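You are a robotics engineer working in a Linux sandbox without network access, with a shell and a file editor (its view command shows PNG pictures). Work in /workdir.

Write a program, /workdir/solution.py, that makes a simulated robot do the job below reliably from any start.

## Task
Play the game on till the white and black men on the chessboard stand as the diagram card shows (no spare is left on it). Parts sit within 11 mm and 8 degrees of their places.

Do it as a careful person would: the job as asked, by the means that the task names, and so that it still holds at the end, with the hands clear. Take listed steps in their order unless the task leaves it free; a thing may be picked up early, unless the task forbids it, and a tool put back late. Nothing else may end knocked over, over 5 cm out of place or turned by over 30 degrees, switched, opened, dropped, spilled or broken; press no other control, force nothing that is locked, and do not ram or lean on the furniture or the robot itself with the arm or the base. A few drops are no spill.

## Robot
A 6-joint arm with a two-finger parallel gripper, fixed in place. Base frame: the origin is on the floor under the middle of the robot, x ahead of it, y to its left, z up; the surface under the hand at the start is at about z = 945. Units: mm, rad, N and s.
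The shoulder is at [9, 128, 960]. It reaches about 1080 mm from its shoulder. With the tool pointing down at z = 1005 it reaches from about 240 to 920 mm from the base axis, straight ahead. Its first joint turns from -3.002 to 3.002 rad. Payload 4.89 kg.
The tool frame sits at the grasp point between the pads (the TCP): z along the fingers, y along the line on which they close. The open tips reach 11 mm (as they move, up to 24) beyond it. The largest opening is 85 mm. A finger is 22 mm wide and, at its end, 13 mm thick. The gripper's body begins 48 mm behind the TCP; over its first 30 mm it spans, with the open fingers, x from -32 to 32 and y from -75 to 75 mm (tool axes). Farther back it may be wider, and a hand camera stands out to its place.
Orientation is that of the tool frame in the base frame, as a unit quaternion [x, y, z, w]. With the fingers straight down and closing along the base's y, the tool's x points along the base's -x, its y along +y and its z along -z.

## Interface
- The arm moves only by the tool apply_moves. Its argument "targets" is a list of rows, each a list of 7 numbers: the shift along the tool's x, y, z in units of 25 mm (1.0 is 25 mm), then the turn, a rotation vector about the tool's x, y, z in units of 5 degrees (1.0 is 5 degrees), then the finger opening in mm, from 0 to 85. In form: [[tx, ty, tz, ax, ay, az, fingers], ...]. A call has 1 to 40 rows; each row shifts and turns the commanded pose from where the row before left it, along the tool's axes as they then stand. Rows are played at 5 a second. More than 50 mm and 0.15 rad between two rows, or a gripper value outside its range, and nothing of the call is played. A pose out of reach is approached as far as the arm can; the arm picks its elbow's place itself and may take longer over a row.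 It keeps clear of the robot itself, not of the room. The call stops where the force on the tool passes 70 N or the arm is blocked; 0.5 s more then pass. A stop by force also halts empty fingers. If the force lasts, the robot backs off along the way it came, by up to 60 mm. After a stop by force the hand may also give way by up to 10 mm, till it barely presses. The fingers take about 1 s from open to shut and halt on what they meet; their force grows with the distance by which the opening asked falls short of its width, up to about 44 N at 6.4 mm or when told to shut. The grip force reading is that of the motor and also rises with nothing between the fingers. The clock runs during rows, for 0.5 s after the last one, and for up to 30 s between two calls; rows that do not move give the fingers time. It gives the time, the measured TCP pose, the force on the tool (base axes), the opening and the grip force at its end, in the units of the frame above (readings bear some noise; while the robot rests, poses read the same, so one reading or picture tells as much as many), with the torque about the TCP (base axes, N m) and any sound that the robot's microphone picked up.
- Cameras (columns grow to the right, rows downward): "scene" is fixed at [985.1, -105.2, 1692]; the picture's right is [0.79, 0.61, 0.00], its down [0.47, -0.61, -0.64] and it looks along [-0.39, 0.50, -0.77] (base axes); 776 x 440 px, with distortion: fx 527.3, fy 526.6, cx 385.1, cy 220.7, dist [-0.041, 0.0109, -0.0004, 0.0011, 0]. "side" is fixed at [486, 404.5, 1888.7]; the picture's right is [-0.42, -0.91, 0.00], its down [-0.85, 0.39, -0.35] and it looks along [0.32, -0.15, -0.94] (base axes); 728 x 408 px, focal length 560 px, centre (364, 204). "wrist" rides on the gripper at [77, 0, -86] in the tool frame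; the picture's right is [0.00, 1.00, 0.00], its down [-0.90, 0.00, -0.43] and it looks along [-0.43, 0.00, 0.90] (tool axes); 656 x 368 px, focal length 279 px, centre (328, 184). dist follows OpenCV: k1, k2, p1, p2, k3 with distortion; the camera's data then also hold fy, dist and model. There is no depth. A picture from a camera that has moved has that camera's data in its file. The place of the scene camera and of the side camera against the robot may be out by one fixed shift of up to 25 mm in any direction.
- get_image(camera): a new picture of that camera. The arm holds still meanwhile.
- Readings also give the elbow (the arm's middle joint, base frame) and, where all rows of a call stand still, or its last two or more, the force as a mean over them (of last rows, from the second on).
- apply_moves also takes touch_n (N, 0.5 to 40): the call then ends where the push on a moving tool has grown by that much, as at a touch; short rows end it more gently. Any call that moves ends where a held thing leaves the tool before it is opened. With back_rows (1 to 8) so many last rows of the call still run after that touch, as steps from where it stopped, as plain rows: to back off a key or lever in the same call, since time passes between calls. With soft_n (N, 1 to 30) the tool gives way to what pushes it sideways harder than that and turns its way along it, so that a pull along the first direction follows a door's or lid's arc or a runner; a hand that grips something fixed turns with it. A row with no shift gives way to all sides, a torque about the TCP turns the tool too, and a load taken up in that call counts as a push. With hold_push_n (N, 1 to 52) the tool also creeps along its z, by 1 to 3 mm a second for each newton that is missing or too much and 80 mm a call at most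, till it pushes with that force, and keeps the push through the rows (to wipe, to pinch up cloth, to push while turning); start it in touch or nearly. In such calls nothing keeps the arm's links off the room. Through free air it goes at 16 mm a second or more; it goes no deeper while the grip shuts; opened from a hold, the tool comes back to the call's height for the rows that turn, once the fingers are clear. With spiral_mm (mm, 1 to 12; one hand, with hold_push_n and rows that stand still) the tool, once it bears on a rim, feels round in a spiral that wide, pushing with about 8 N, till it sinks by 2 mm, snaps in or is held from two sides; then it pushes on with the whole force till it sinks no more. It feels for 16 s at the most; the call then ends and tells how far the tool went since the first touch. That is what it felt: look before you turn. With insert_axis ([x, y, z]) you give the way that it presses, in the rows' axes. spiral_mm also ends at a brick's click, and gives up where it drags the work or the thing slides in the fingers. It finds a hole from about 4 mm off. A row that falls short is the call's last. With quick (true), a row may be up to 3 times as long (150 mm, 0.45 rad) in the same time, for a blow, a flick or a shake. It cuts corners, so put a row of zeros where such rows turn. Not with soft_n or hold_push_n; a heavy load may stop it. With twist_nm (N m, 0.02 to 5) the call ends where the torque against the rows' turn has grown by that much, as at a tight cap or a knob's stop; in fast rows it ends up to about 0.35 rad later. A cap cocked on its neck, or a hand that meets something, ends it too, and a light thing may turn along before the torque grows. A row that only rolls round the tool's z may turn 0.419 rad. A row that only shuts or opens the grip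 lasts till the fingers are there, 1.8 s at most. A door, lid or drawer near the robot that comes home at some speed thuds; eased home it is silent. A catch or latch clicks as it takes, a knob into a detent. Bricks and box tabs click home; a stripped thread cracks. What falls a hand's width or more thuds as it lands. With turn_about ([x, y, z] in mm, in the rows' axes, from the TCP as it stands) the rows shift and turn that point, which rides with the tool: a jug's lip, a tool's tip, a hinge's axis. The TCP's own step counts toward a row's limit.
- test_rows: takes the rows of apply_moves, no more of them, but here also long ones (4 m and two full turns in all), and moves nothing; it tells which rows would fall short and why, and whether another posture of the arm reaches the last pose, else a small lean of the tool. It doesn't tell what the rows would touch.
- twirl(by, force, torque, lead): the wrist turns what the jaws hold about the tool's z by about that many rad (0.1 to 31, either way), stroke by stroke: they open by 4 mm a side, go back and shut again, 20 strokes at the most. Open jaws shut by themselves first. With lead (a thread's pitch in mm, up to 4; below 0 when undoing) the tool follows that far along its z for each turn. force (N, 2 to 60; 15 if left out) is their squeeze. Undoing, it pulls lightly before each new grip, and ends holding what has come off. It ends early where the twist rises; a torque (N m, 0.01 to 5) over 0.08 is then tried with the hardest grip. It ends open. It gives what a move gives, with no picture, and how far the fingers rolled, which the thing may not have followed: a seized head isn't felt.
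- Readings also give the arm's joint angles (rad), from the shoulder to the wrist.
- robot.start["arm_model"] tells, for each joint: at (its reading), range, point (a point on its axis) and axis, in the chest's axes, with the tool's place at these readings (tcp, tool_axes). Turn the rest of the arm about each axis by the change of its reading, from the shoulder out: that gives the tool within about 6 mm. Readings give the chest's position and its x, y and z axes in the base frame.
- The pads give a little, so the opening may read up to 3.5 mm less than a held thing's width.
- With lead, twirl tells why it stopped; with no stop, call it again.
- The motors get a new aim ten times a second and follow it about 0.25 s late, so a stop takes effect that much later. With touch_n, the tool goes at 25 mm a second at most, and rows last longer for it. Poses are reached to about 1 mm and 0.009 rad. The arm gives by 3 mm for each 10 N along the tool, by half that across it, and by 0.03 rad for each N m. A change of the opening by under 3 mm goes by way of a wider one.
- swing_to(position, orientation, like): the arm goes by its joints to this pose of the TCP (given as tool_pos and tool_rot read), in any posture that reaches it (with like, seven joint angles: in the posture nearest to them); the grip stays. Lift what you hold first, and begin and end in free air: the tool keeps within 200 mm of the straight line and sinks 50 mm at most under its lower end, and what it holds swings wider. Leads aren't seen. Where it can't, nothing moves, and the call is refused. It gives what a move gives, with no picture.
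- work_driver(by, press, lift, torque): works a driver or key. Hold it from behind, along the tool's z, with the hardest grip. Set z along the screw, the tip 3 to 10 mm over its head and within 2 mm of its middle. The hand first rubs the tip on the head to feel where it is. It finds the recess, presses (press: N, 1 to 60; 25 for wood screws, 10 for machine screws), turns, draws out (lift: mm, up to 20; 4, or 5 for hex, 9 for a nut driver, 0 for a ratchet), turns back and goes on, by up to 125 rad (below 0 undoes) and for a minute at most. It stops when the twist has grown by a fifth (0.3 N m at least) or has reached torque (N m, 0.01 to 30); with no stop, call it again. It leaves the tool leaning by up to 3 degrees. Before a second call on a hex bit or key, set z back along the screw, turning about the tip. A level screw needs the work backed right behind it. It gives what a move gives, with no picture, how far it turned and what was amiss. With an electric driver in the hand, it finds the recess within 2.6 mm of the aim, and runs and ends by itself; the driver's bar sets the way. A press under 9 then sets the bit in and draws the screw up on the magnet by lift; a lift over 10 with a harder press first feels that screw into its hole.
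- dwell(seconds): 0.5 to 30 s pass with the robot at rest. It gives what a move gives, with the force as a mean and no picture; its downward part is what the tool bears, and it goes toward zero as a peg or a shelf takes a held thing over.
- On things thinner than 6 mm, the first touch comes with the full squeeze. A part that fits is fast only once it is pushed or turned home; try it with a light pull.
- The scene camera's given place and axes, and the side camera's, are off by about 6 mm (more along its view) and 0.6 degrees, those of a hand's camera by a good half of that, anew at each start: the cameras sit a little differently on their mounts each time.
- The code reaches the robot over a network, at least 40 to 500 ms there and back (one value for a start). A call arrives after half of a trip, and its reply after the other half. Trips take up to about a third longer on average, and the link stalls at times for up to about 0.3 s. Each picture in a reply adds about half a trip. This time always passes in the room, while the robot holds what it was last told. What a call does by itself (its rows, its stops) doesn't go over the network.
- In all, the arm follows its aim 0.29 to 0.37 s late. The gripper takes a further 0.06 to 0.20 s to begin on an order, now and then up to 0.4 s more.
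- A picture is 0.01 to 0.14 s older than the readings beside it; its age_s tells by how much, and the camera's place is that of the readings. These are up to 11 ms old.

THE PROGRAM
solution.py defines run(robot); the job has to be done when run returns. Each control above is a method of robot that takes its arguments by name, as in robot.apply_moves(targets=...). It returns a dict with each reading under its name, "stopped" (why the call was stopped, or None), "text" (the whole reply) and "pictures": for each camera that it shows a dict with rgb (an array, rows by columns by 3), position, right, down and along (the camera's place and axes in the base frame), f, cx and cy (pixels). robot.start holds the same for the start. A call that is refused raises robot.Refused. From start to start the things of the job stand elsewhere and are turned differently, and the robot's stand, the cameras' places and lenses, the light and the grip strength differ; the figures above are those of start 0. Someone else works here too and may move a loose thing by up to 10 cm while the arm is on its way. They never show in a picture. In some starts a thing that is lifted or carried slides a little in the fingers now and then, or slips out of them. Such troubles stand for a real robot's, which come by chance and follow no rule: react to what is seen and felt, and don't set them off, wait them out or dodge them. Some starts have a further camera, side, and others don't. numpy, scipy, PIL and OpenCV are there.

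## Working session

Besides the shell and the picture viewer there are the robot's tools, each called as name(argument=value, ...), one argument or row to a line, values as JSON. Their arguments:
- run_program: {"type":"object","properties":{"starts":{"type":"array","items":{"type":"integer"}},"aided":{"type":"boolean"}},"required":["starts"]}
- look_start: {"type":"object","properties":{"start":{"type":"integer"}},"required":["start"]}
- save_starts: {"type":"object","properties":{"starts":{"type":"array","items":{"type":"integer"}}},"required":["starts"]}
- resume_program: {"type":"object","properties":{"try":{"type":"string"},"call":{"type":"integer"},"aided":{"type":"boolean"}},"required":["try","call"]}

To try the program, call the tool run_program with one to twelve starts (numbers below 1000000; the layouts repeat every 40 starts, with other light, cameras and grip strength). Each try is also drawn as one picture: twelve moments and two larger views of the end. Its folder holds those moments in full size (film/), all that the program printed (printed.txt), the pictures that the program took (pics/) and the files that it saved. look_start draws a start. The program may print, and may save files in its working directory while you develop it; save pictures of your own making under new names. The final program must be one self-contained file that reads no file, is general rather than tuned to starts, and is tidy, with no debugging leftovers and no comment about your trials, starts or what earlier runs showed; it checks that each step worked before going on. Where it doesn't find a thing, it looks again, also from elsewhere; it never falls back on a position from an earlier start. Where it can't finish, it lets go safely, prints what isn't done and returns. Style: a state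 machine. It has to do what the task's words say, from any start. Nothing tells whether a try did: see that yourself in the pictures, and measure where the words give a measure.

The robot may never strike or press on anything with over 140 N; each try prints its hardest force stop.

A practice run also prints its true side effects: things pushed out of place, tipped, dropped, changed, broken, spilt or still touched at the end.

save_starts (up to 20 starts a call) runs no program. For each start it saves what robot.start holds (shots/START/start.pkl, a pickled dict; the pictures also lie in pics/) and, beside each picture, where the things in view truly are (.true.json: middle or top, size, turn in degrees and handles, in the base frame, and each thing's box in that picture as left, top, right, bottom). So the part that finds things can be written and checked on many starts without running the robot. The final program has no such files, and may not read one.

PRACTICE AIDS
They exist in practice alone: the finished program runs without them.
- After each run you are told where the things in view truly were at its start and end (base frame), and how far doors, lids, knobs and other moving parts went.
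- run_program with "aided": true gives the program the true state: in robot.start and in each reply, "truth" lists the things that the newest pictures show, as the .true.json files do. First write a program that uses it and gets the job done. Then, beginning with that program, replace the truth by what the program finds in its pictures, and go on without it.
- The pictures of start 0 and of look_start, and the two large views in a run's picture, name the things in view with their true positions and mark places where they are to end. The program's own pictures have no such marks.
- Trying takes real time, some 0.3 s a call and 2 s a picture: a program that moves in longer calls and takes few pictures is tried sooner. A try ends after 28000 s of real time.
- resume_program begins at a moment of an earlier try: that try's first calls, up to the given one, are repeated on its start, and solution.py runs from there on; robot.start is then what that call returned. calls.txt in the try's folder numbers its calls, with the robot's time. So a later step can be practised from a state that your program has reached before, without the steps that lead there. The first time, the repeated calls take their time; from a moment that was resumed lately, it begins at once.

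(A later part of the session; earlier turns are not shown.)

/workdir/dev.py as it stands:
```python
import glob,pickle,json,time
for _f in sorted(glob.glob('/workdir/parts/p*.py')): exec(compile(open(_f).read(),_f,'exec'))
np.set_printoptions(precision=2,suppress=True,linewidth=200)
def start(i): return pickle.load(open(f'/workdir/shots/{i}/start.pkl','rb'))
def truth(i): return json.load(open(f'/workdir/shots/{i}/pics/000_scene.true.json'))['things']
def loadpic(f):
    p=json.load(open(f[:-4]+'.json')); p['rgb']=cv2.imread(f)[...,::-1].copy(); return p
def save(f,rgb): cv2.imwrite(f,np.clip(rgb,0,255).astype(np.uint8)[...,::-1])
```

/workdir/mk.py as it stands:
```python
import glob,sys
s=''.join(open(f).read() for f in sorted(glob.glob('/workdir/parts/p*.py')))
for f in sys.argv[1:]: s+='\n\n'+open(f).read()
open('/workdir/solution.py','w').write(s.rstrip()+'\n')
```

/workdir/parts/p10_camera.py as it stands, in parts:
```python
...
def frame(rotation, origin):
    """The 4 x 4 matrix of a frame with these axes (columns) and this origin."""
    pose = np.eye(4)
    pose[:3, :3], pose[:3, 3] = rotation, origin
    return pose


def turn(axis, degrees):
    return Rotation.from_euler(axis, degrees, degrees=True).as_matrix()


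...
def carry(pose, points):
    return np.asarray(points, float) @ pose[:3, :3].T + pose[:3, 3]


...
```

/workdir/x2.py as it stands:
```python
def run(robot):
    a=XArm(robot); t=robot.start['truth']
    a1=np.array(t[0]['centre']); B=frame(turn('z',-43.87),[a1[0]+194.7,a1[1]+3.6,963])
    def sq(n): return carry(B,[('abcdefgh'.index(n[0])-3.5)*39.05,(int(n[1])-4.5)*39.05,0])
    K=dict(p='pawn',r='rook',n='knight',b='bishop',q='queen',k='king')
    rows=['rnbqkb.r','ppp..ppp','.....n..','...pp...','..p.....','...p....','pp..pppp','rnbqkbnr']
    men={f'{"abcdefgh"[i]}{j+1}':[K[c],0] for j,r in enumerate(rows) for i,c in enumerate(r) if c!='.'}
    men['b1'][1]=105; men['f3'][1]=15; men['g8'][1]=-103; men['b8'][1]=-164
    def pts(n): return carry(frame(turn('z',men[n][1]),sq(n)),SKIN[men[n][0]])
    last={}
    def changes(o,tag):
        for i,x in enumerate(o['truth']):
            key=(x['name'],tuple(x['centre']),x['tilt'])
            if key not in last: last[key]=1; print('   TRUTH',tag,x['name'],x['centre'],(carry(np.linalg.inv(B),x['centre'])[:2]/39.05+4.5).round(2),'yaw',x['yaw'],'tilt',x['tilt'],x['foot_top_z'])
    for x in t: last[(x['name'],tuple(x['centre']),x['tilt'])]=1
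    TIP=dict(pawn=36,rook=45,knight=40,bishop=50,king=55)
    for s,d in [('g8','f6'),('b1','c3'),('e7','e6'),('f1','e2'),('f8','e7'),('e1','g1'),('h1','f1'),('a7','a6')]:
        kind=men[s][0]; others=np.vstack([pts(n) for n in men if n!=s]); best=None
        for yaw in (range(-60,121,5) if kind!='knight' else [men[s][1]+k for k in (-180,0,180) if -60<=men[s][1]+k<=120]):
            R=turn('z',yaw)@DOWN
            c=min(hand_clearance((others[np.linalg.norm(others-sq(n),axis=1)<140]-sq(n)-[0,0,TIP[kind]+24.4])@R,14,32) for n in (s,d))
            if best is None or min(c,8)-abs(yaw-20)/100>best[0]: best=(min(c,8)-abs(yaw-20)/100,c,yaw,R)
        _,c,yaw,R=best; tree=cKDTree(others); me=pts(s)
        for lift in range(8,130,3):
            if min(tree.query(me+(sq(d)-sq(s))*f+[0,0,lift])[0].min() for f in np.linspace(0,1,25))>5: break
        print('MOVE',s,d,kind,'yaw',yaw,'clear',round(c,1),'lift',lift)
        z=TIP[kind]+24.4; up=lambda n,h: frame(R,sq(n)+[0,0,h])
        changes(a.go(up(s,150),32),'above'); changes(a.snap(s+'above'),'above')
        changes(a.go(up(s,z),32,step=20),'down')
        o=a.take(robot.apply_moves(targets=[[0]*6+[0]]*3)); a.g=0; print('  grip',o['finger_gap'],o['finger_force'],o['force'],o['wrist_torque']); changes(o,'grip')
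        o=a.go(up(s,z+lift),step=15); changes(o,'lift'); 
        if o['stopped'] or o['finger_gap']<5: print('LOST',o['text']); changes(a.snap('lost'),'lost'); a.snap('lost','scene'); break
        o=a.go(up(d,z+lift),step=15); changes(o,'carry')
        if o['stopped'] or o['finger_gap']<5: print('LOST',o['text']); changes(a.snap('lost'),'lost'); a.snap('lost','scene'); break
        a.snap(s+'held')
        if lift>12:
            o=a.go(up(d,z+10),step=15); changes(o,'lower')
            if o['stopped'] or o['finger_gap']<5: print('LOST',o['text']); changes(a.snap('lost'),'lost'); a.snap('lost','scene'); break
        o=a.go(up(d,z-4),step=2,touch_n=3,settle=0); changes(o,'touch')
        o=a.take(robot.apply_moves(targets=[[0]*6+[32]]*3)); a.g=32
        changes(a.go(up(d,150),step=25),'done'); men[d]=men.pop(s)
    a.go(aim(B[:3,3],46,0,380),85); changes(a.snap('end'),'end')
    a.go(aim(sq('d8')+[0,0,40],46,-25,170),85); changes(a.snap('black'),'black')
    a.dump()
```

```bash
cd /workdir; cat > parts/p30_arm.py <<'E'
# ---------------------------------------------------------------- the arm

class Kinematics:
    """The arm's chain, to tell beforehand which poses it reaches in its present posture."""

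    def __init__(self, start):
        model = start["arm_model"]
        self.chest = frame(np.array(start["chest axes"], float).T, start["chest position"])
        self.at, self.limits = np.array(model["at"]), np.array(model["range"])
        self.moving = np.nonzero(np.ptp(self.limits, axis=1) > 0)[0]
        self.points, self.axes = np.array(model["point"]), np.array(model["axis"])
        self.cross = [np.cross(np.eye(3), axis) for axis in self.axes]
        self.tool = frame(np.array(model["tool_axes"], float).T, model["tcp"])

    def forward(self, angles):
        """The tool's pose, and a point on each joint's axis and its direction."""
        pose, points, axes = self.chest, [], []
        for k in self.moving:
            points.append(carry(pose, self.points[k]))
            axes.append(pose[:3, :3] @ self.axes[k])
            angle, cross = angles[k] - self.at[k], self.cross[k]
            rotation = np.eye(3) + np.sin(angle) * cross + (1 - np.cos(angle)) * cross @ cross
            pose = pose @ frame(rotation, self.points[k] - rotation @ self.points[k])
        return pose @ self.tool, np.array(points), np.array(axes)

    def solve(self, goal, angles):
        """Joint angles for the pose, well inside their ranges and near the given ones, or None."""
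        angles = np.array(angles, float)
        low, high = self.limits[self.moving].T + np.array([[0.25], [-0.25]])
        for _ in range(40):
            pose, points, axes = self.forward(angles)
            shift = goal[:3, 3] - pose[:3, 3]
            twist = cv2.Rodrigues(goal[:3, :3] @ pose[:3, :3].T)[0].ravel()
            error = np.concatenate([shift, 200 * twist])
            if np.linalg.norm(error) < 0.5:
                return angles
            slopes = np.hstack([np.cross(axes, pose[:3, 3] - points), 200 * axes]).T
            step = np.linalg.solve(slopes.T @ slopes + 25 * np.eye(len(axes)), slopes.T @ error)
            step *= min(1.0, 0.4 / np.abs(step).max())
            moved = np.clip(angles[self.moving] + step, low, high)
            if np.abs(moved - angles[self.moving]).max() < 1e-4:
                break
            angles[self.moving] = moved
        return None


E
cat > t6.py <<'E'
from dev import *
s=start(0); k=Kinematics(s); q0=s['joint angles']
print(k.forward([0.192, 1.072, 0.0, 0.019, 1.105, 1.567, -0.96])[0][:3,3],[843.3, 289.4, 1102.9])
print(k.forward([0.262, 0.204, 0.0, 1.464, 2.108, 1.829, -2.115])[0][:3,3],[685.5, 242.3, 1168.5])
print(k.forward([0.23, 0.428, 0.0, 1.025, 2.292, 1.079, -0.424])[0][:3,3],[773.3, 422.0, 1324.8])
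DOWN=np.diag([-1.,1,-1])
t0=time.time();n=0
for yaw in (0,30,60,90,-45):
  for tilt in (0,-10,-20,-30,-40):
    o=[]
    for z in (1025,1090,1150,1220):
        r=800
        while k.solve(frame(turn('z',yaw)@DOWN@turn('y',tilt),[r*np.cos(.3),r*np.sin(.3),z]),q0) is not None: r+=10; n+=1
        o.append(r-10)
    print(yaw,tilt,o,end=' | ')
  print()
print((time.time()-t0)/n)
log=pickle.load(open('runs/005_start0/log.pkl','rb'))
save('v/a.png',np.hstack([cv2.resize(log[i][1]['rgb'],None,fx=1.4,fy=1.4) for i in (0,-1)]))
E
python3 t6.py
```

```text
[ 843.38  289.62 1103.6 ] [843.3, 289.4, 1102.9]
[ 684.84  242.22 1169.  ] [685.5, 242.3, 1168.5]
[ 773.66  421.99 1324.57] [773.3, 422.0, 1324.8]
0 0 [910, 880, 850, 800] | 0 -10 [960, 930, 900, 850] | 0 -20 [1000, 980, 950, 910] | 0 -30 [1040, 1020, 990, 960] | 0 -40 [1070, 1050, 1030, 1000] | 
30 0 [910, 880, 850, 800] | 30 -10 [960, 930, 900, 850] | 30 -20 [1000, 980, 950, 910] | 30 -30 [1040, 1020, 1000, 960] | 30 -40 [1080, 1060, 1040, 1010] | 
60 0 [910, 880, 850, 800] | 60 -10 [950, 920, 890, 840] | 60 -20 [980, 960, 930, 880] | 60 -30 [1020, 990, 960, 920] | 60 -40 [1040, 1020, 1000, 960] | 
90 0 [910, 880, 850, 800] | 90 -10 [930, 900, 860, 810] | 90 -20 [940, 910, 880, 830] | 90 -30 [950, 930, 900, 850] | 90 -40 [970, 940, 910, 870] | 
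-45 0 [910, 880, 850, 800] | -45 -10 [930, 910, 870, 830] | -45 -20 [960, 930, 900, 850] | -45 -30 [980, 950, 920, 880] | -45 -40 [990, 970, 950, 910] | 
0.003117420347474462
```

View /workdir/v/a.png

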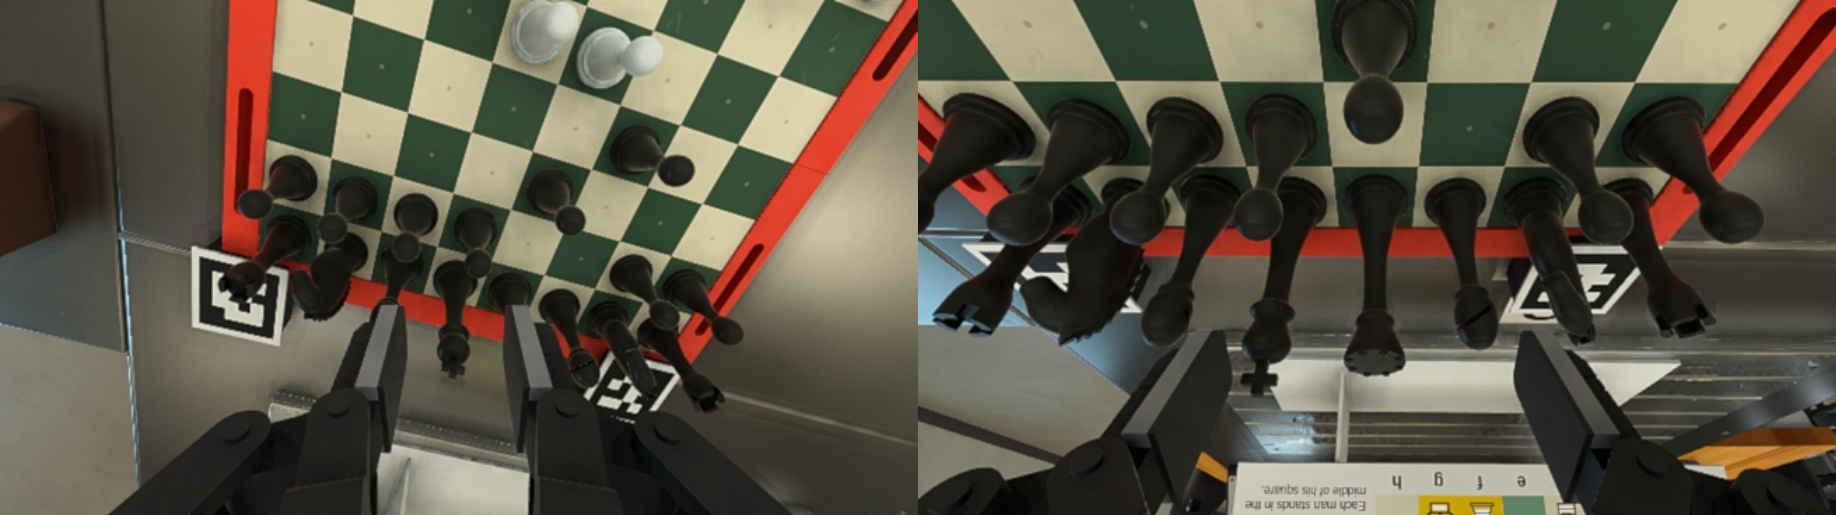

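```bash
cd /workdir; sed -i "s/men\['g8'\]\[1\]=-103; men\['b8'\]\[1\]=-164/men['g8'][1]=-75; men['b8'][1]=-165/; s/if -60<=men\[s\]\[1\]+k<=120/if -80<=men[s][1]+k<=100/; s/up(s,150)/up(s,135)/; s/up(d,150)/up(d,135)/" x2.py
sed -i "/'black'/d" x2.py
cat >> x_arm.py <<'E'
import builtins
_LOG=[]
def print(*a):
    _LOG.append(' '.join(str(x) for x in a)); open('out.txt','a').write(_LOG[-1]+'\n')
E
python3 mk.py x_arm.py x2.py
```

```text
(no output)
```

run_program(
  starts=[2,14,16,25,1,11],
  aided=true,
)

```text
start 2: the program ran to its end; ended at 178 s after 87 calls; force stops 0; side effects: none; picture: runs/006_start2/film.png
truly, at the start (base frame, mm): chess rook middle [446.0, 219.0, 999.0], turned -163.0 degrees; chess knight middle [473.0, 194.0, 1001.0], turned 105.0 degrees; chess bishop middle [503.0, 164.0, 1002.0], turned 136.0 degrees; chess queen middle [530.0, 139.0, 1006.0], turned -141.0 degrees; chess king middle [558.0, 112.0, 1011.0], turned -92.0 degrees; chess bishop middle [587.0, 84.0, 1002.0], turned 36.0 degrees; chess rook middle [643.0, 30.0, 999.0], turned -115.0 degrees; chess pawn middle [474.0, 249.0, 993.0], turned -119.0 degrees; chess pawn middle [502.0, 219.0, 993.0], turned 139.0 degrees; chess pawn middle [530.0, 193.0, 993.0], turned -47.0 degrees; chess pawn middle [616.0, 110.0, 993.0], turned 146.0 degrees; chess pawn middle [641.0, 84.0, 993.0], turned 45.0 degrees; chess pawn middle [670.0, 57.0, 993.0], turned -180.0 degrees; chess knight middle [643.0, 139.0, 1001.0], turned 15.0 degrees; chess pawn middle [613.0, 222.0, 993.0], turned -71.0 degrees; chess pawn middle [641.0, 194.0, 993.0], turned 13.0 degrees
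truly, at the end (base frame, mm): chess rook middle [446.0, 219.0, 999.0], turned -163.0 degrees; chess knight middle [558.0, 223.0, 1001.0], turned 104.0 degrees; chess bishop middle [503.0, 164.0, 1002.0], turned 136.0 degrees; chess queen middle [530.0, 139.0, 1006.0], turned -141.0 degrees; chess king middle [615.0, 57.0, 1011.0], turned -92.0 degrees; chess bishop middle [585.0, 141.0, 1002.0], turned 36.0 degrees; chess rook middle [588.0, 85.0, 999.0], turned -114.0 degrees; chess pawn middle [474.0, 249.0, 993.0], turned -119.0 degrees; chess pawn middle [502.0, 219.0, 993.0], turned 139.0 degrees; chess pawn middle [530.0, 193.0, 993.0], turned -47.0 degrees; chess pawn middle [616.0, 110.0, 993.0], turned 146.0 degrees; chess pawn middle [641.0, 84.0, 993.0], turned 45.0 degrees; chess pawn middle [670.0, 57.0, 993.0], turned -180.0 degrees; chess knight middle [643.0, 139.0, 1001.0], turned 15.0 degrees; chess pawn middle [613.0, 222.0, 993.0], turned -71.0 degrees; chess pawn middle [641.0, 194.0, 993.0], turned 13.0 degrees

start 14: the program ran to its end; ended at 165 s after 87 calls; force stops 0; side effects: none; picture: runs/006_start14/film.png
truly, at the start (base frame, mm): chess rook middle [446.0, 219.0, 999.0], turned -163.0 degrees; chess knight middle [473.0, 194.0, 1001.0], turned 105.0 degrees; chess bishop middle [503.0, 164.0, 1002.0], turned 136.0 degrees; chess queen middle [530.0, 139.0, 1006.0], turned -141.0 degrees; chess king middle [558.0, 112.0, 1011.0], turned -92.0 degrees; chess bishop middle [587.0, 84.0, 1002.0], turned 36.0 degrees; chess rook middle [643.0, 30.0, 999.0], turned -115.0 degrees; chess pawn middle [474.0, 249.0, 993.0], turned -119.0 degrees; chess pawn middle [502.0, 219.0, 993.0], turned 139.0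 degrees; chess pawn middle [530.0, 193.0, 993.0], turned -47.0 degrees; chess pawn middle [616.0, 110.0, 993.0], turned 146.0 degrees; chess pawn middle [641.0, 84.0, 993.0], turned 45.0 degrees; chess pawn middle [670.0, 57.0, 993.0], turned -180.0 degrees; chess knight middle [643.0, 139.0, 1001.0], turned 15.0 degrees; chess pawn middle [613.0, 222.0, 993.0], turned -71.0 degrees; chess pawn middle [641.0, 194.0, 993.0], turned 13.0 degrees
truly, at the end (base frame, mm): chess rook middle [446.0, 219.0, 999.0], turned -163.0 degrees; chess knight middle [556.0, 224.0, 1001.0], turned 104.0 degrees; chess bishop middle [503.0, 164.0, 1002.0], turned 136.0 degrees; chess queen middle [530.0, 139.0, 1006.0], turned -141.0 degrees; chess king middle [614.0, 57.0, 1011.0], turned -93.0 degrees; chess bishop middle [587.0, 141.0, 1002.0], turned 36.0 degrees; chess rook middle [586.0, 83.0, 999.0], turned -115.0 degrees; chess pawn middle [474.0, 249.0, 993.0], turned -119.0 degrees; chess pawn middle [502.0, 219.0, 993.0], turned 139.0 degrees; chess pawn middle [530.0, 193.0, 993.0], turned -47.0 degrees; chess pawn middle [616.0, 110.0, 993.0], turned 146.0 degrees; chess pawn middle [641.0, 84.0, 993.0], turned 45.0 degrees; chess pawn middle [670.0, 57.0, 993.0], turned -180.0 degrees; chess knight middle [643.0, 139.0, 1001.0], turned 15.0 degrees; chess pawn middle [613.0, 222.0, 993.0], turned -71.0 degrees; chess pawn middle [641.0, 194.0, 993.0], turned 13.0 degrees

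start 16: the program ran to its end; ended at 156 s after 87 calls; force stops 0; side effects: none; picture: runs/006_start16/film.png
truly, at the start (base frame, mm): chess rook middle [446.0, 219.0, 999.0], turned -163.0 degrees; chess knight middle [473.0, 195.0, 1001.0], turned 105.0 degrees; chess bishop middle [503.0, 165.0, 1002.0], turned 136.0 degrees; chess queen middle [530.0, 139.0, 1006.0], turned -141.0 degrees; chess king middle [558.0, 112.0, 1011.0], turned -92.0 degrees; chess bishop middle [587.0, 84.0, 1002.0], turned 36.0 degrees; chess rook middle [643.0, 30.0, 999.0], turned -115.0 degrees; chess pawn middle [474.0, 249.0, 993.0], turned -119.0 degrees; chess pawn middle [502.0, 220.0, 993.0], turned 139.0 degrees; chess pawn middle [530.0, 193.0, 993.0], turned -47.0 degrees; chess pawn middle [616.0, 111.0, 993.0], turned 146.0 degrees; chess pawn middle [641.0, 85.0, 993.0], turned 45.0 degrees; chess pawn middle [670.0, 57.0, 993.0], turned -180.0 degrees; chess knight middle [643.0, 139.0, 1001.0], turned 15.0 degrees; chess pawn middle [613.0, 222.0, 993.0], turned -71.0 degrees; chess pawn middle [641.0, 194.0, 993.0], turned 13.0 degrees
truly, at the end (base frame, mm): chess rook middle [446.0, 219.0, 999.0], turned -163.0 degrees; chess knight middle [557.0, 224.0, 1001.0], turned 105.0 degrees; chess bishop middle [503.0, 165.0, 1002.0], turned 136.0 degrees; chess queen middle [530.0, 139.0, 1006.0], turned -141.0 degrees; chess king middle [615.0, 57.0, 1011.0], turned -92.0 degrees; chess bishop middle [586.0, 141.0, 1002.0], turned 35.0 degrees; chess rook middle [586.0, 85.0, 999.0], turned -116.0 degrees; chess pawn middle [474.0, 249.0, 993.0], turned -119.0 degrees; chess pawn middle [502.0, 220.0, 993.0], turned 139.0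 degrees; chess pawn middle [530.0, 193.0, 993.0], turned -47.0 degrees; chess pawn middle [616.0, 111.0, 993.0], turned 146.0 degrees; chess pawn middle [641.0, 85.0, 993.0], turned 45.0 degrees; chess pawn middle [670.0, 57.0, 993.0], turned -180.0 degrees; chess knight middle [643.0, 139.0, 1001.0], turned 15.0 degrees; chess pawn middle [613.0, 222.0, 993.0], turned -71.0 degrees; chess pawn middle [641.0, 194.0, 993.0], turned 13.0 degrees

start 25: the program ran to its end; ended at 169 s after 87 calls; force stops 0; side effects: none; picture: runs/006_start25/film.png
truly, at the start (base frame, mm): chess rook middle [446.0, 219.0, 999.0], turned -163.0 degrees; chess knight middle [473.0, 194.0, 1001.0], turned 105.0 degrees; chess bishop middle [503.0, 164.0, 1002.0], turned 136.0 degrees; chess queen middle [530.0, 139.0, 1006.0], turned -141.0 degrees; chess king middle [558.0, 112.0, 1011.0], turned -92.0 degrees; chess bishop middle [587.0, 84.0, 1002.0], turned 36.0 degrees; chess rook middle [643.0, 30.0, 999.0], turned -115.0 degrees; chess pawn middle [474.0, 249.0, 993.0], turned -119.0 degrees; chess pawn middle [502.0, 219.0, 993.0], turned 139.0 degrees; chess pawn middle [530.0, 193.0, 993.0], turned -47.0 degrees; chess pawn middle [616.0, 110.0, 993.0], turned 146.0 degrees; chess pawn middle [641.0, 84.0, 993.0], turned 45.0 degrees; chess pawn middle [670.0, 57.0, 993.0], turned -180.0 degrees; chess knight middle [643.0, 139.0, 1001.0], turned 15.0 degrees; chess pawn middle [613.0, 222.0, 993.0], turned -71.0 degrees; chess pawn middle [641.0, 194.0, 993.0], turned 13.0 degrees
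truly, at the end (base frame, mm): chess rook middle [446.0, 219.0, 999.0], turned -163.0 degrees; chess knight middle [557.0, 224.0, 1001.0], turned 104.0 degrees; chess bishop middle [503.0, 164.0, 1002.0], turned 136.0 degrees; chess queen middle [530.0, 139.0, 1006.0], turned -141.0 degrees; chess king middle [615.0, 57.0, 1011.0], turned -92.0 degrees; chess bishop middle [586.0, 138.0, 1002.0], turned 37.0 degrees; chess rook middle [587.0, 83.0, 999.0], turned -113.0 degrees; chess pawn middle [474.0, 249.0, 993.0], turned -119.0 degrees; chess pawn middle [502.0, 219.0, 993.0], turned 139.0 degrees; chess pawn middle [530.0, 193.0, 993.0], turned -47.0 degrees; chess pawn middle [616.0, 110.0, 993.0], turned 146.0 degrees; chess pawn middle [641.0, 84.0, 993.0], turned 45.0 degrees; chess pawn middle [670.0, 57.0, 993.0], turned -180.0 degrees; chess knight middle [643.0, 139.0, 1001.0], turned 15.0 degrees; chess pawn middle [613.0, 222.0, 993.0], turned -71.0 degrees; chess pawn middle [641.0, 194.0, 993.0], turned 13.0 degrees

start 1: the program ran to its end; ended at 176 s after 87 calls; force stops 0; side effects: none; picture: runs/006_start1/film.png
truly, at the start (base frame, mm): chess rook middle [481.0, 113.0, 999.0], turned -163.0 degrees; chess knight middle [508.0, 88.0, 1001.0], turned 105.0 degrees; chess bishop middle [539.0, 58.0, 1002.0], turned 136.0 degrees; chess queen middle [566.0, 32.0, 1006.0], turned -141.0 degrees; chess king middle [594.0, 6.0, 1011.0], turned -92.0 degrees; chess bishop middle [622.0, -22.0, 1002.0], turned 36.0 degrees; chess rook middle [678.0, -76.0, 999.0], turned -115.0 degrees; chess pawn middle [509.0, 143.0, 993.0], turned -119.0 degrees; chess pawn middle [538.0, 113.0, 993.0], turned 139.0 degrees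; chess pawn middle [565.0, 87.0, 993.0], turned -47.0 degrees; chess pawn middle [651.0, 4.0, 993.0], turned 146.0 degrees; chess pawn middle [677.0, -22.0, 993.0], turned 45.0 degrees; chess pawn middle [706.0, -49.0, 993.0], turned -180.0 degrees; chess knight middle [678.0, 33.0, 1001.0], turned 15.0 degrees; chess pawn middle [649.0, 116.0, 993.0], turned -71.0 degrees; chess pawn middle [676.0, 88.0, 993.0], turned 13.0 degrees
truly, at the end (base frame, mm): chess rook middle [481.0, 113.0, 999.0], turned -163.0 degrees; chess knight middle [592.0, 118.0, 1001.0], turned 104.0 degrees; chess bishop middle [539.0, 58.0, 1002.0], turned 136.0 degrees; chess queen middle [566.0, 32.0, 1006.0], turned -141.0 degrees; chess king middle [651.0, -50.0, 1011.0], turned -92.0 degrees; chess bishop middle [622.0, 34.0, 1002.0], turned 35.0 degrees; chess rook middle [622.0, -23.0, 999.0], turned -115.0 degrees; chess pawn middle [509.0, 143.0, 993.0], turned -119.0 degrees; chess pawn middle [538.0, 113.0, 993.0], turned 139.0 degrees; chess pawn middle [565.0, 87.0, 993.0], turned -47.0 degrees; chess pawn middle [651.0, 4.0, 993.0], turned 146.0 degrees; chess pawn middle [677.0, -22.0, 993.0], turned 45.0 degrees; chess pawn middle [706.0, -49.0, 993.0], turned -180.0 degrees; chess knight middle [678.0, 33.0, 1001.0], turned 15.0 degrees; chess pawn middle [649.0, 116.0, 993.0], turned -71.0 degrees; chess pawn middle [676.0, 88.0, 993.0], turned 13.0 degrees

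start 11: the program ran to its end; ended at 190 s after 87 calls; force stops 0; side effects: none; picture: runs/006_start11/film.png
truly, at the start (base frame, mm): chess rook middle [481.0, 113.0, 999.0], turned -163.0 degrees; chess knight middle [508.0, 88.0, 1001.0], turned 105.0 degrees; chess bishop middle [539.0, 58.0, 1002.0], turned 136.0 degrees; chess queen middle [566.0, 32.0, 1006.0], turned -141.0 degrees; chess king middle [594.0, 6.0, 1011.0], turned -92.0 degrees; chess bishop middle [622.0, -22.0, 1002.0], turned 36.0 degrees; chess rook middle [678.0, -76.0, 999.0], turned -115.0 degrees; chess pawn middle [509.0, 143.0, 993.0], turned -119.0 degrees; chess pawn middle [538.0, 113.0, 993.0], turned 139.0 degrees; chess pawn middle [565.0, 87.0, 993.0], turned -47.0 degrees; chess pawn middle [651.0, 4.0, 993.0], turned 146.0 degrees; chess pawn middle [677.0, -22.0, 993.0], turned 45.0 degrees; chess pawn middle [706.0, -49.0, 993.0], turned -180.0 degrees; chess knight middle [678.0, 33.0, 1001.0], turned 15.0 degrees; chess pawn middle [649.0, 116.0, 993.0], turned -71.0 degrees; chess pawn middle [676.0, 88.0, 993.0], turned 13.0 degrees
truly, at the end (base frame, mm): chess rook middle [481.0, 113.0, 999.0], turned -163.0 degrees; chess knight middle [592.0, 118.0, 1001.0], turned 102.0 degrees; chess bishop middle [539.0, 58.0, 1002.0], turned 136.0 degrees; chess queen middle [566.0, 32.0, 1006.0], turned -141.0 degrees; chess king middle [650.0, -52.0, 1011.0], turned -92.0 degrees; chess bishop middle [621.0, 32.0, 1002.0], turned 35.0 degrees; chess rook middle [621.0, -21.0, 999.0], turned -116.0 degrees; chess pawn middle [509.0, 143.0, 993.0], turned -119.0 degrees; chess pawn middle [538.0, 113.0, 993.0], turned 139.0 degrees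; chess pawn middle [565.0, 87.0, 993.0], turned -47.0 degrees; chess pawn middle [651.0, 4.0, 993.0], turned 146.0 degrees; chess pawn middle [677.0, -22.0, 993.0], turned 45.0 degrees; chess pawn middle [706.0, -49.0, 993.0], turned -180.0 degrees; chess knight middle [678.0, 33.0, 1001.0], turned 15.0 degrees; chess pawn middle [649.0, 116.0, 993.0], turned -71.0 degrees; chess pawn middle [676.0, 88.0, 993.0], turned 13.0 degrees
```

```bash
cd /workdir; head -32 runs/006_start2/out.txt | cut -c1-170; grep MOVE runs/006_start2/out.txt; for s in 2 14 16 25 1 11; do echo S$s; grep -E "grip [0-9]" runs/006_start$s/out.txt | awk '{printf "%s/%s ",$2,$3}'; echo; grep -E "TRUTH (lift|carry|lower)" runs/006_start$s/out.txt | awk '{printf "%s:%s:%s:%s ",$2,$4,$(NF-2),$(NF-1)}'; echo;  done
```

```text
MOVE g8 f6 knight yaw -75 clear 2.8 lift 65
go [ 805.8   253.47 1098.  ] err [ 0.9  -2.27  0.7 ] 0.16 None 5.6 F [0.4, -0.3, -0.5] gap 31.8 0.2
go [ 805.8   253.47 1027.4 ] err [-1.6   1.23  0.1 ] 0.16 None 8.1 F [0.7, -0.1, 0.0] gap 31.8 0.1
  grip 16.0 36.6 [0.1, 0.1, 0.8] [0.02, -0.07, -0.03]
go [ 805.8   253.47 1092.4 ] err [-0.8   0.93 -1.  ] 0.47 None 12.3 F [0.4, -0.2, 0.1] gap 16.0 36.9
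go [ 723.52  224.23 1092.4 ] err [-0.02  1.07 -1.3 ] 0.49 None 14.8 F [-0.2, 0.8, -0.4] gap 16.0 36.6
go [ 723.52  224.23 1037.4 ] err [ 1.18 -0.53  1.2 ] 0.28 None 17.3 F [0.7, -0.5, 0.6] gap 16.0 36.5
go [ 723.52  224.23 1023.4 ] err [ 0.88 -1.13  4.4 ] 0.43 stopped in row 8: the force on the tool changed by as much as was asked; the commanded pose now lies on the row'
go [ 723.52  224.23 1098.  ] err [-2.82  0.47  0.9 ] 0.2 None 23.7 F [1.0, 0.3, 0.7] gap 31.6 0.1
MOVE b1 c3 knight yaw -75 clear 2.8 lift 65
go [ 475.6   191.73 1098.  ] err [-0.1  -1.83 -4.6 ] 0.46 None 28.9 F [-0.4, -0.6, 0.7] gap 31.6 0.0
go [ 475.6   191.73 1027.4 ] err [3.1  0.67 1.8 ] 0.2 None 31.4 F [1.1, -0.8, 0.3] gap 31.6 0.0
  grip 16.2 36.3 [-0.9, -0.3, 0.4] [-0.01, 0.05, 0.01]
   TRUTH grip chess knight [478.0, 196.0, 1002.0] [1.97 1.12] yaw 104.0 tilt 0 [963.0, 1040.0]
go [ 475.6   191.73 1092.4 ] err [-1.3   2.37  2.  ] 0.2 None 35.8 F [0.2, -0.2, 0.1] gap 16.2 36.9
   TRUTH lift chess knight [474.0, 197.0, 1067.0] [1.88 1.07] yaw 104.0 tilt 0 [1028.0, 1105.0]
go [ 557.88  220.97 1092.4 ] err [-0.78  0.93 -0.5 ] 0.2 None 38.3 F [0.4, 0.2, -0.1] gap 16.2 36.7
   TRUTH carry chess knight [556.0, 225.0, 1064.0] [2.89 3.04] yaw 104.0 tilt 0 [1026.0, 1103.0]
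go [ 557.88  220.97 1037.4 ] err [ 1.32 -0.37 -0.7 ] 0.2 None 40.9 F [0.4, -0.7, -0.6] gap 16.2 36.5
   TRUTH lower chess knight [559.0, 224.0, 1009.0] [2.97 3.08] yaw 104.0 tilt 0 [970.0, 1048.0]
go [ 557.88  220.97 1023.4 ] err [ 0.32 -1.67  6.1 ] 0.16 stopped in row 7: the force on the tool changed by as much as was asked; the commanded pose now lies on the row'
   TRUTH touch chess knight [558.0, 223.0, 1002.0] [2.97 3.04] yaw 104.0 tilt 0 [963.0, 1040.0]
go [ 557.88  220.97 1098.  ] err [-1.68 -2.27 -0.6 ] 0.24 None 46.8 F [-0.8, -0.5, 0.0] gap 32.0 0.1
   TRUTH done chess knight [558.0, 223.0, 1001.0] [2.97 3.04] yaw 104.0 tilt 0 [963.0, 1040.0]
MOVE e7 e6 pawn yaw 95 clear 2.9 lift 8
go [ 722.43  279.45 1098.  ] err [-0.03  1.65  0.4 ] 0.46 None 53.6 F [0.1, -0.1, -0.5] gap 32.0 0.1
go [ 722.43  279.45 1023.4 ] err [ 1.57 -1.35 -0.6 ] 0.28 None 56.1 F [-0.3, 0.3, 0.0] gap 32.0 0.0
  grip 14.7 37.0 [0.8, 0.4, 0.0] [0.01, 0.0, -0.03]
go [ 722.43  279.45 1031.4 ] err [-0.63 -0.25  0.3 ] 0.48 None 59.7 F [0.6, -0.6, -0.8] gap 14.7 36.8
go [ 695.37  251.3  1031.4 ] err [1.83 1.3  0.8 ] 0.28 None 61.6 F [0.5, -0.2, -1.0] gap 14.7 37.2
go [ 695.37  251.3  1019.4 ] err [-0.87  1.3   3.2 ] 0.28 stopped in row 7: the force on the tool changed by as much as was asked; the commanded pose now lies on the row'
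go [ 695.37  251.3  1098.  ] err [-0.47 -0.7   0.3 ] 0.46 None 68.3 F [0.2, -0.5, 0.2] gap 32.5 0.1
MOVE g8 f6 knight yaw -75 clear 2.8 lift 65
MOVE b1 c3 knight yaw -75 clear 2.8 lift 65
MOVE e7 e6 pawn yaw 95 clear 2.9 lift 8
MOVE f1 e2 bishop yaw 0 clear 7.1 lift 29
MOVE f8 e7 bishop yaw 90 clear 7.1 lift 29
MOVE e1 g1 king yaw 0 clear 6.4 lift 8
MOVE h1 f1 rook yaw 95 clear 6.9 lift 104
MOVE a7 a6 pawn yaw 5 clear 6.7 lift 8
S2
16.0/36.6 16.2/36.3 14.7/37.0 15.9/36.9 16.0/37.0 17.8/36.8 18.0/36.5 15.2/37.2 
lift:knight:0:[1028.0, carry:knight:0:[1026.0, lower:knight:0:[970.0, lift:bishop:1:[995.0, carry:bishop:1:[994.0, lower:bishop:1:[974.0, lift:king:1:[970.0, carry:king:1:[969.0, lift:rook:1:[1065.0, carry:rook:0:[1067.0, lower:rook:0:[974.0, 
S14
16.1/32.9 16.4/32.5 14.8/33.0 16.0/32.9 15.9/32.6 18.0/33.1 18.5/32.2 15.2/32.8 
lift:knight:0:[1025.0, carry:knight:0:[1026.0, lower:knight:0:[972.0, lift:bishop:1:[992.0, carry:bishop:1:[991.0, lower:bishop:1:[973.0, lift:king:1:[972.0, carry:king:1:[972.0, lift:rook:3:[1069.0, carry:rook:3:[1070.0, lower:rook:3:[974.0, 
S16
16.1/24.2 16.3/23.9 15.3/23.9 15.8/24.0 15.9/23.2 17.8/23.3 18.2/23.7 15.0/24.5 
lift:knight:0:[1028.0, carry:knight:0:[1028.0, lower:knight:0:[973.0, lift:bishop:2:[992.0, carry:bishop:2:[991.0, lower:bishop:1:[973.0, lift:king:1:[970.0, carry:king:1:[970.0, lift:rook:2:[1066.0, carry:rook:2:[1067.0, lower:rook:2:[972.0, 
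S25
16.3/27.9 16.3/28.0 15.2/28.0 16.1/28.0 15.9/28.1 17.9/27.9 17.9/27.9 15.4/27.6 
lift:knight:1:[1028.0, carry:knight:1:[1029.0, lower:knight:1:[974.0, lift:bishop:1:[991.0, carry:bishop:0:[992.0, lower:bishop:0:[973.0, lift:king:1:[970.0, carry:king:1:[971.0, lift:rook:2:[1066.0, carry:rook:1:[1069.0, lower:rook:2:[975.0, 
S1
16.6/28.7 16.1/28.8 15.0/28.5 16.0/28.5 16.2/29.1 18.0/28.9 17.9/28.4 15.2/28.8 
lift:knight:0:[1028.0, carry:knight:0:[1027.0, lower:knight:0:[973.0, lift:bishop:1:[993.0, carry:bishop:2:[993.0, lower:bishop:1:[972.0, lift:king:1:[969.0, carry:king:0:[969.0, lift:rook:1:[1068.0, carry:rook:1:[1067.0, lower:rook:1:[972.0, 
S11
16.0/22.8 15.9/22.2 14.7/23.3 16.1/22.7 15.8/22.5 18.0/23.1 17.8/22.6 15.3/22.4 
lift:knight:0:[1023.0, carry:knight:0:[1026.0, lower:knight:1:[972.0, lift:bishop:1:[993.0, carry:bishop:1:[992.0, lower:bishop:1:[974.0, lift:king:0:[973.0, carry:king:0:[972.0, lift:rook:1:[1067.0, carry:rook:1:[1069.0, lower:rook:1:[975.0, 
```

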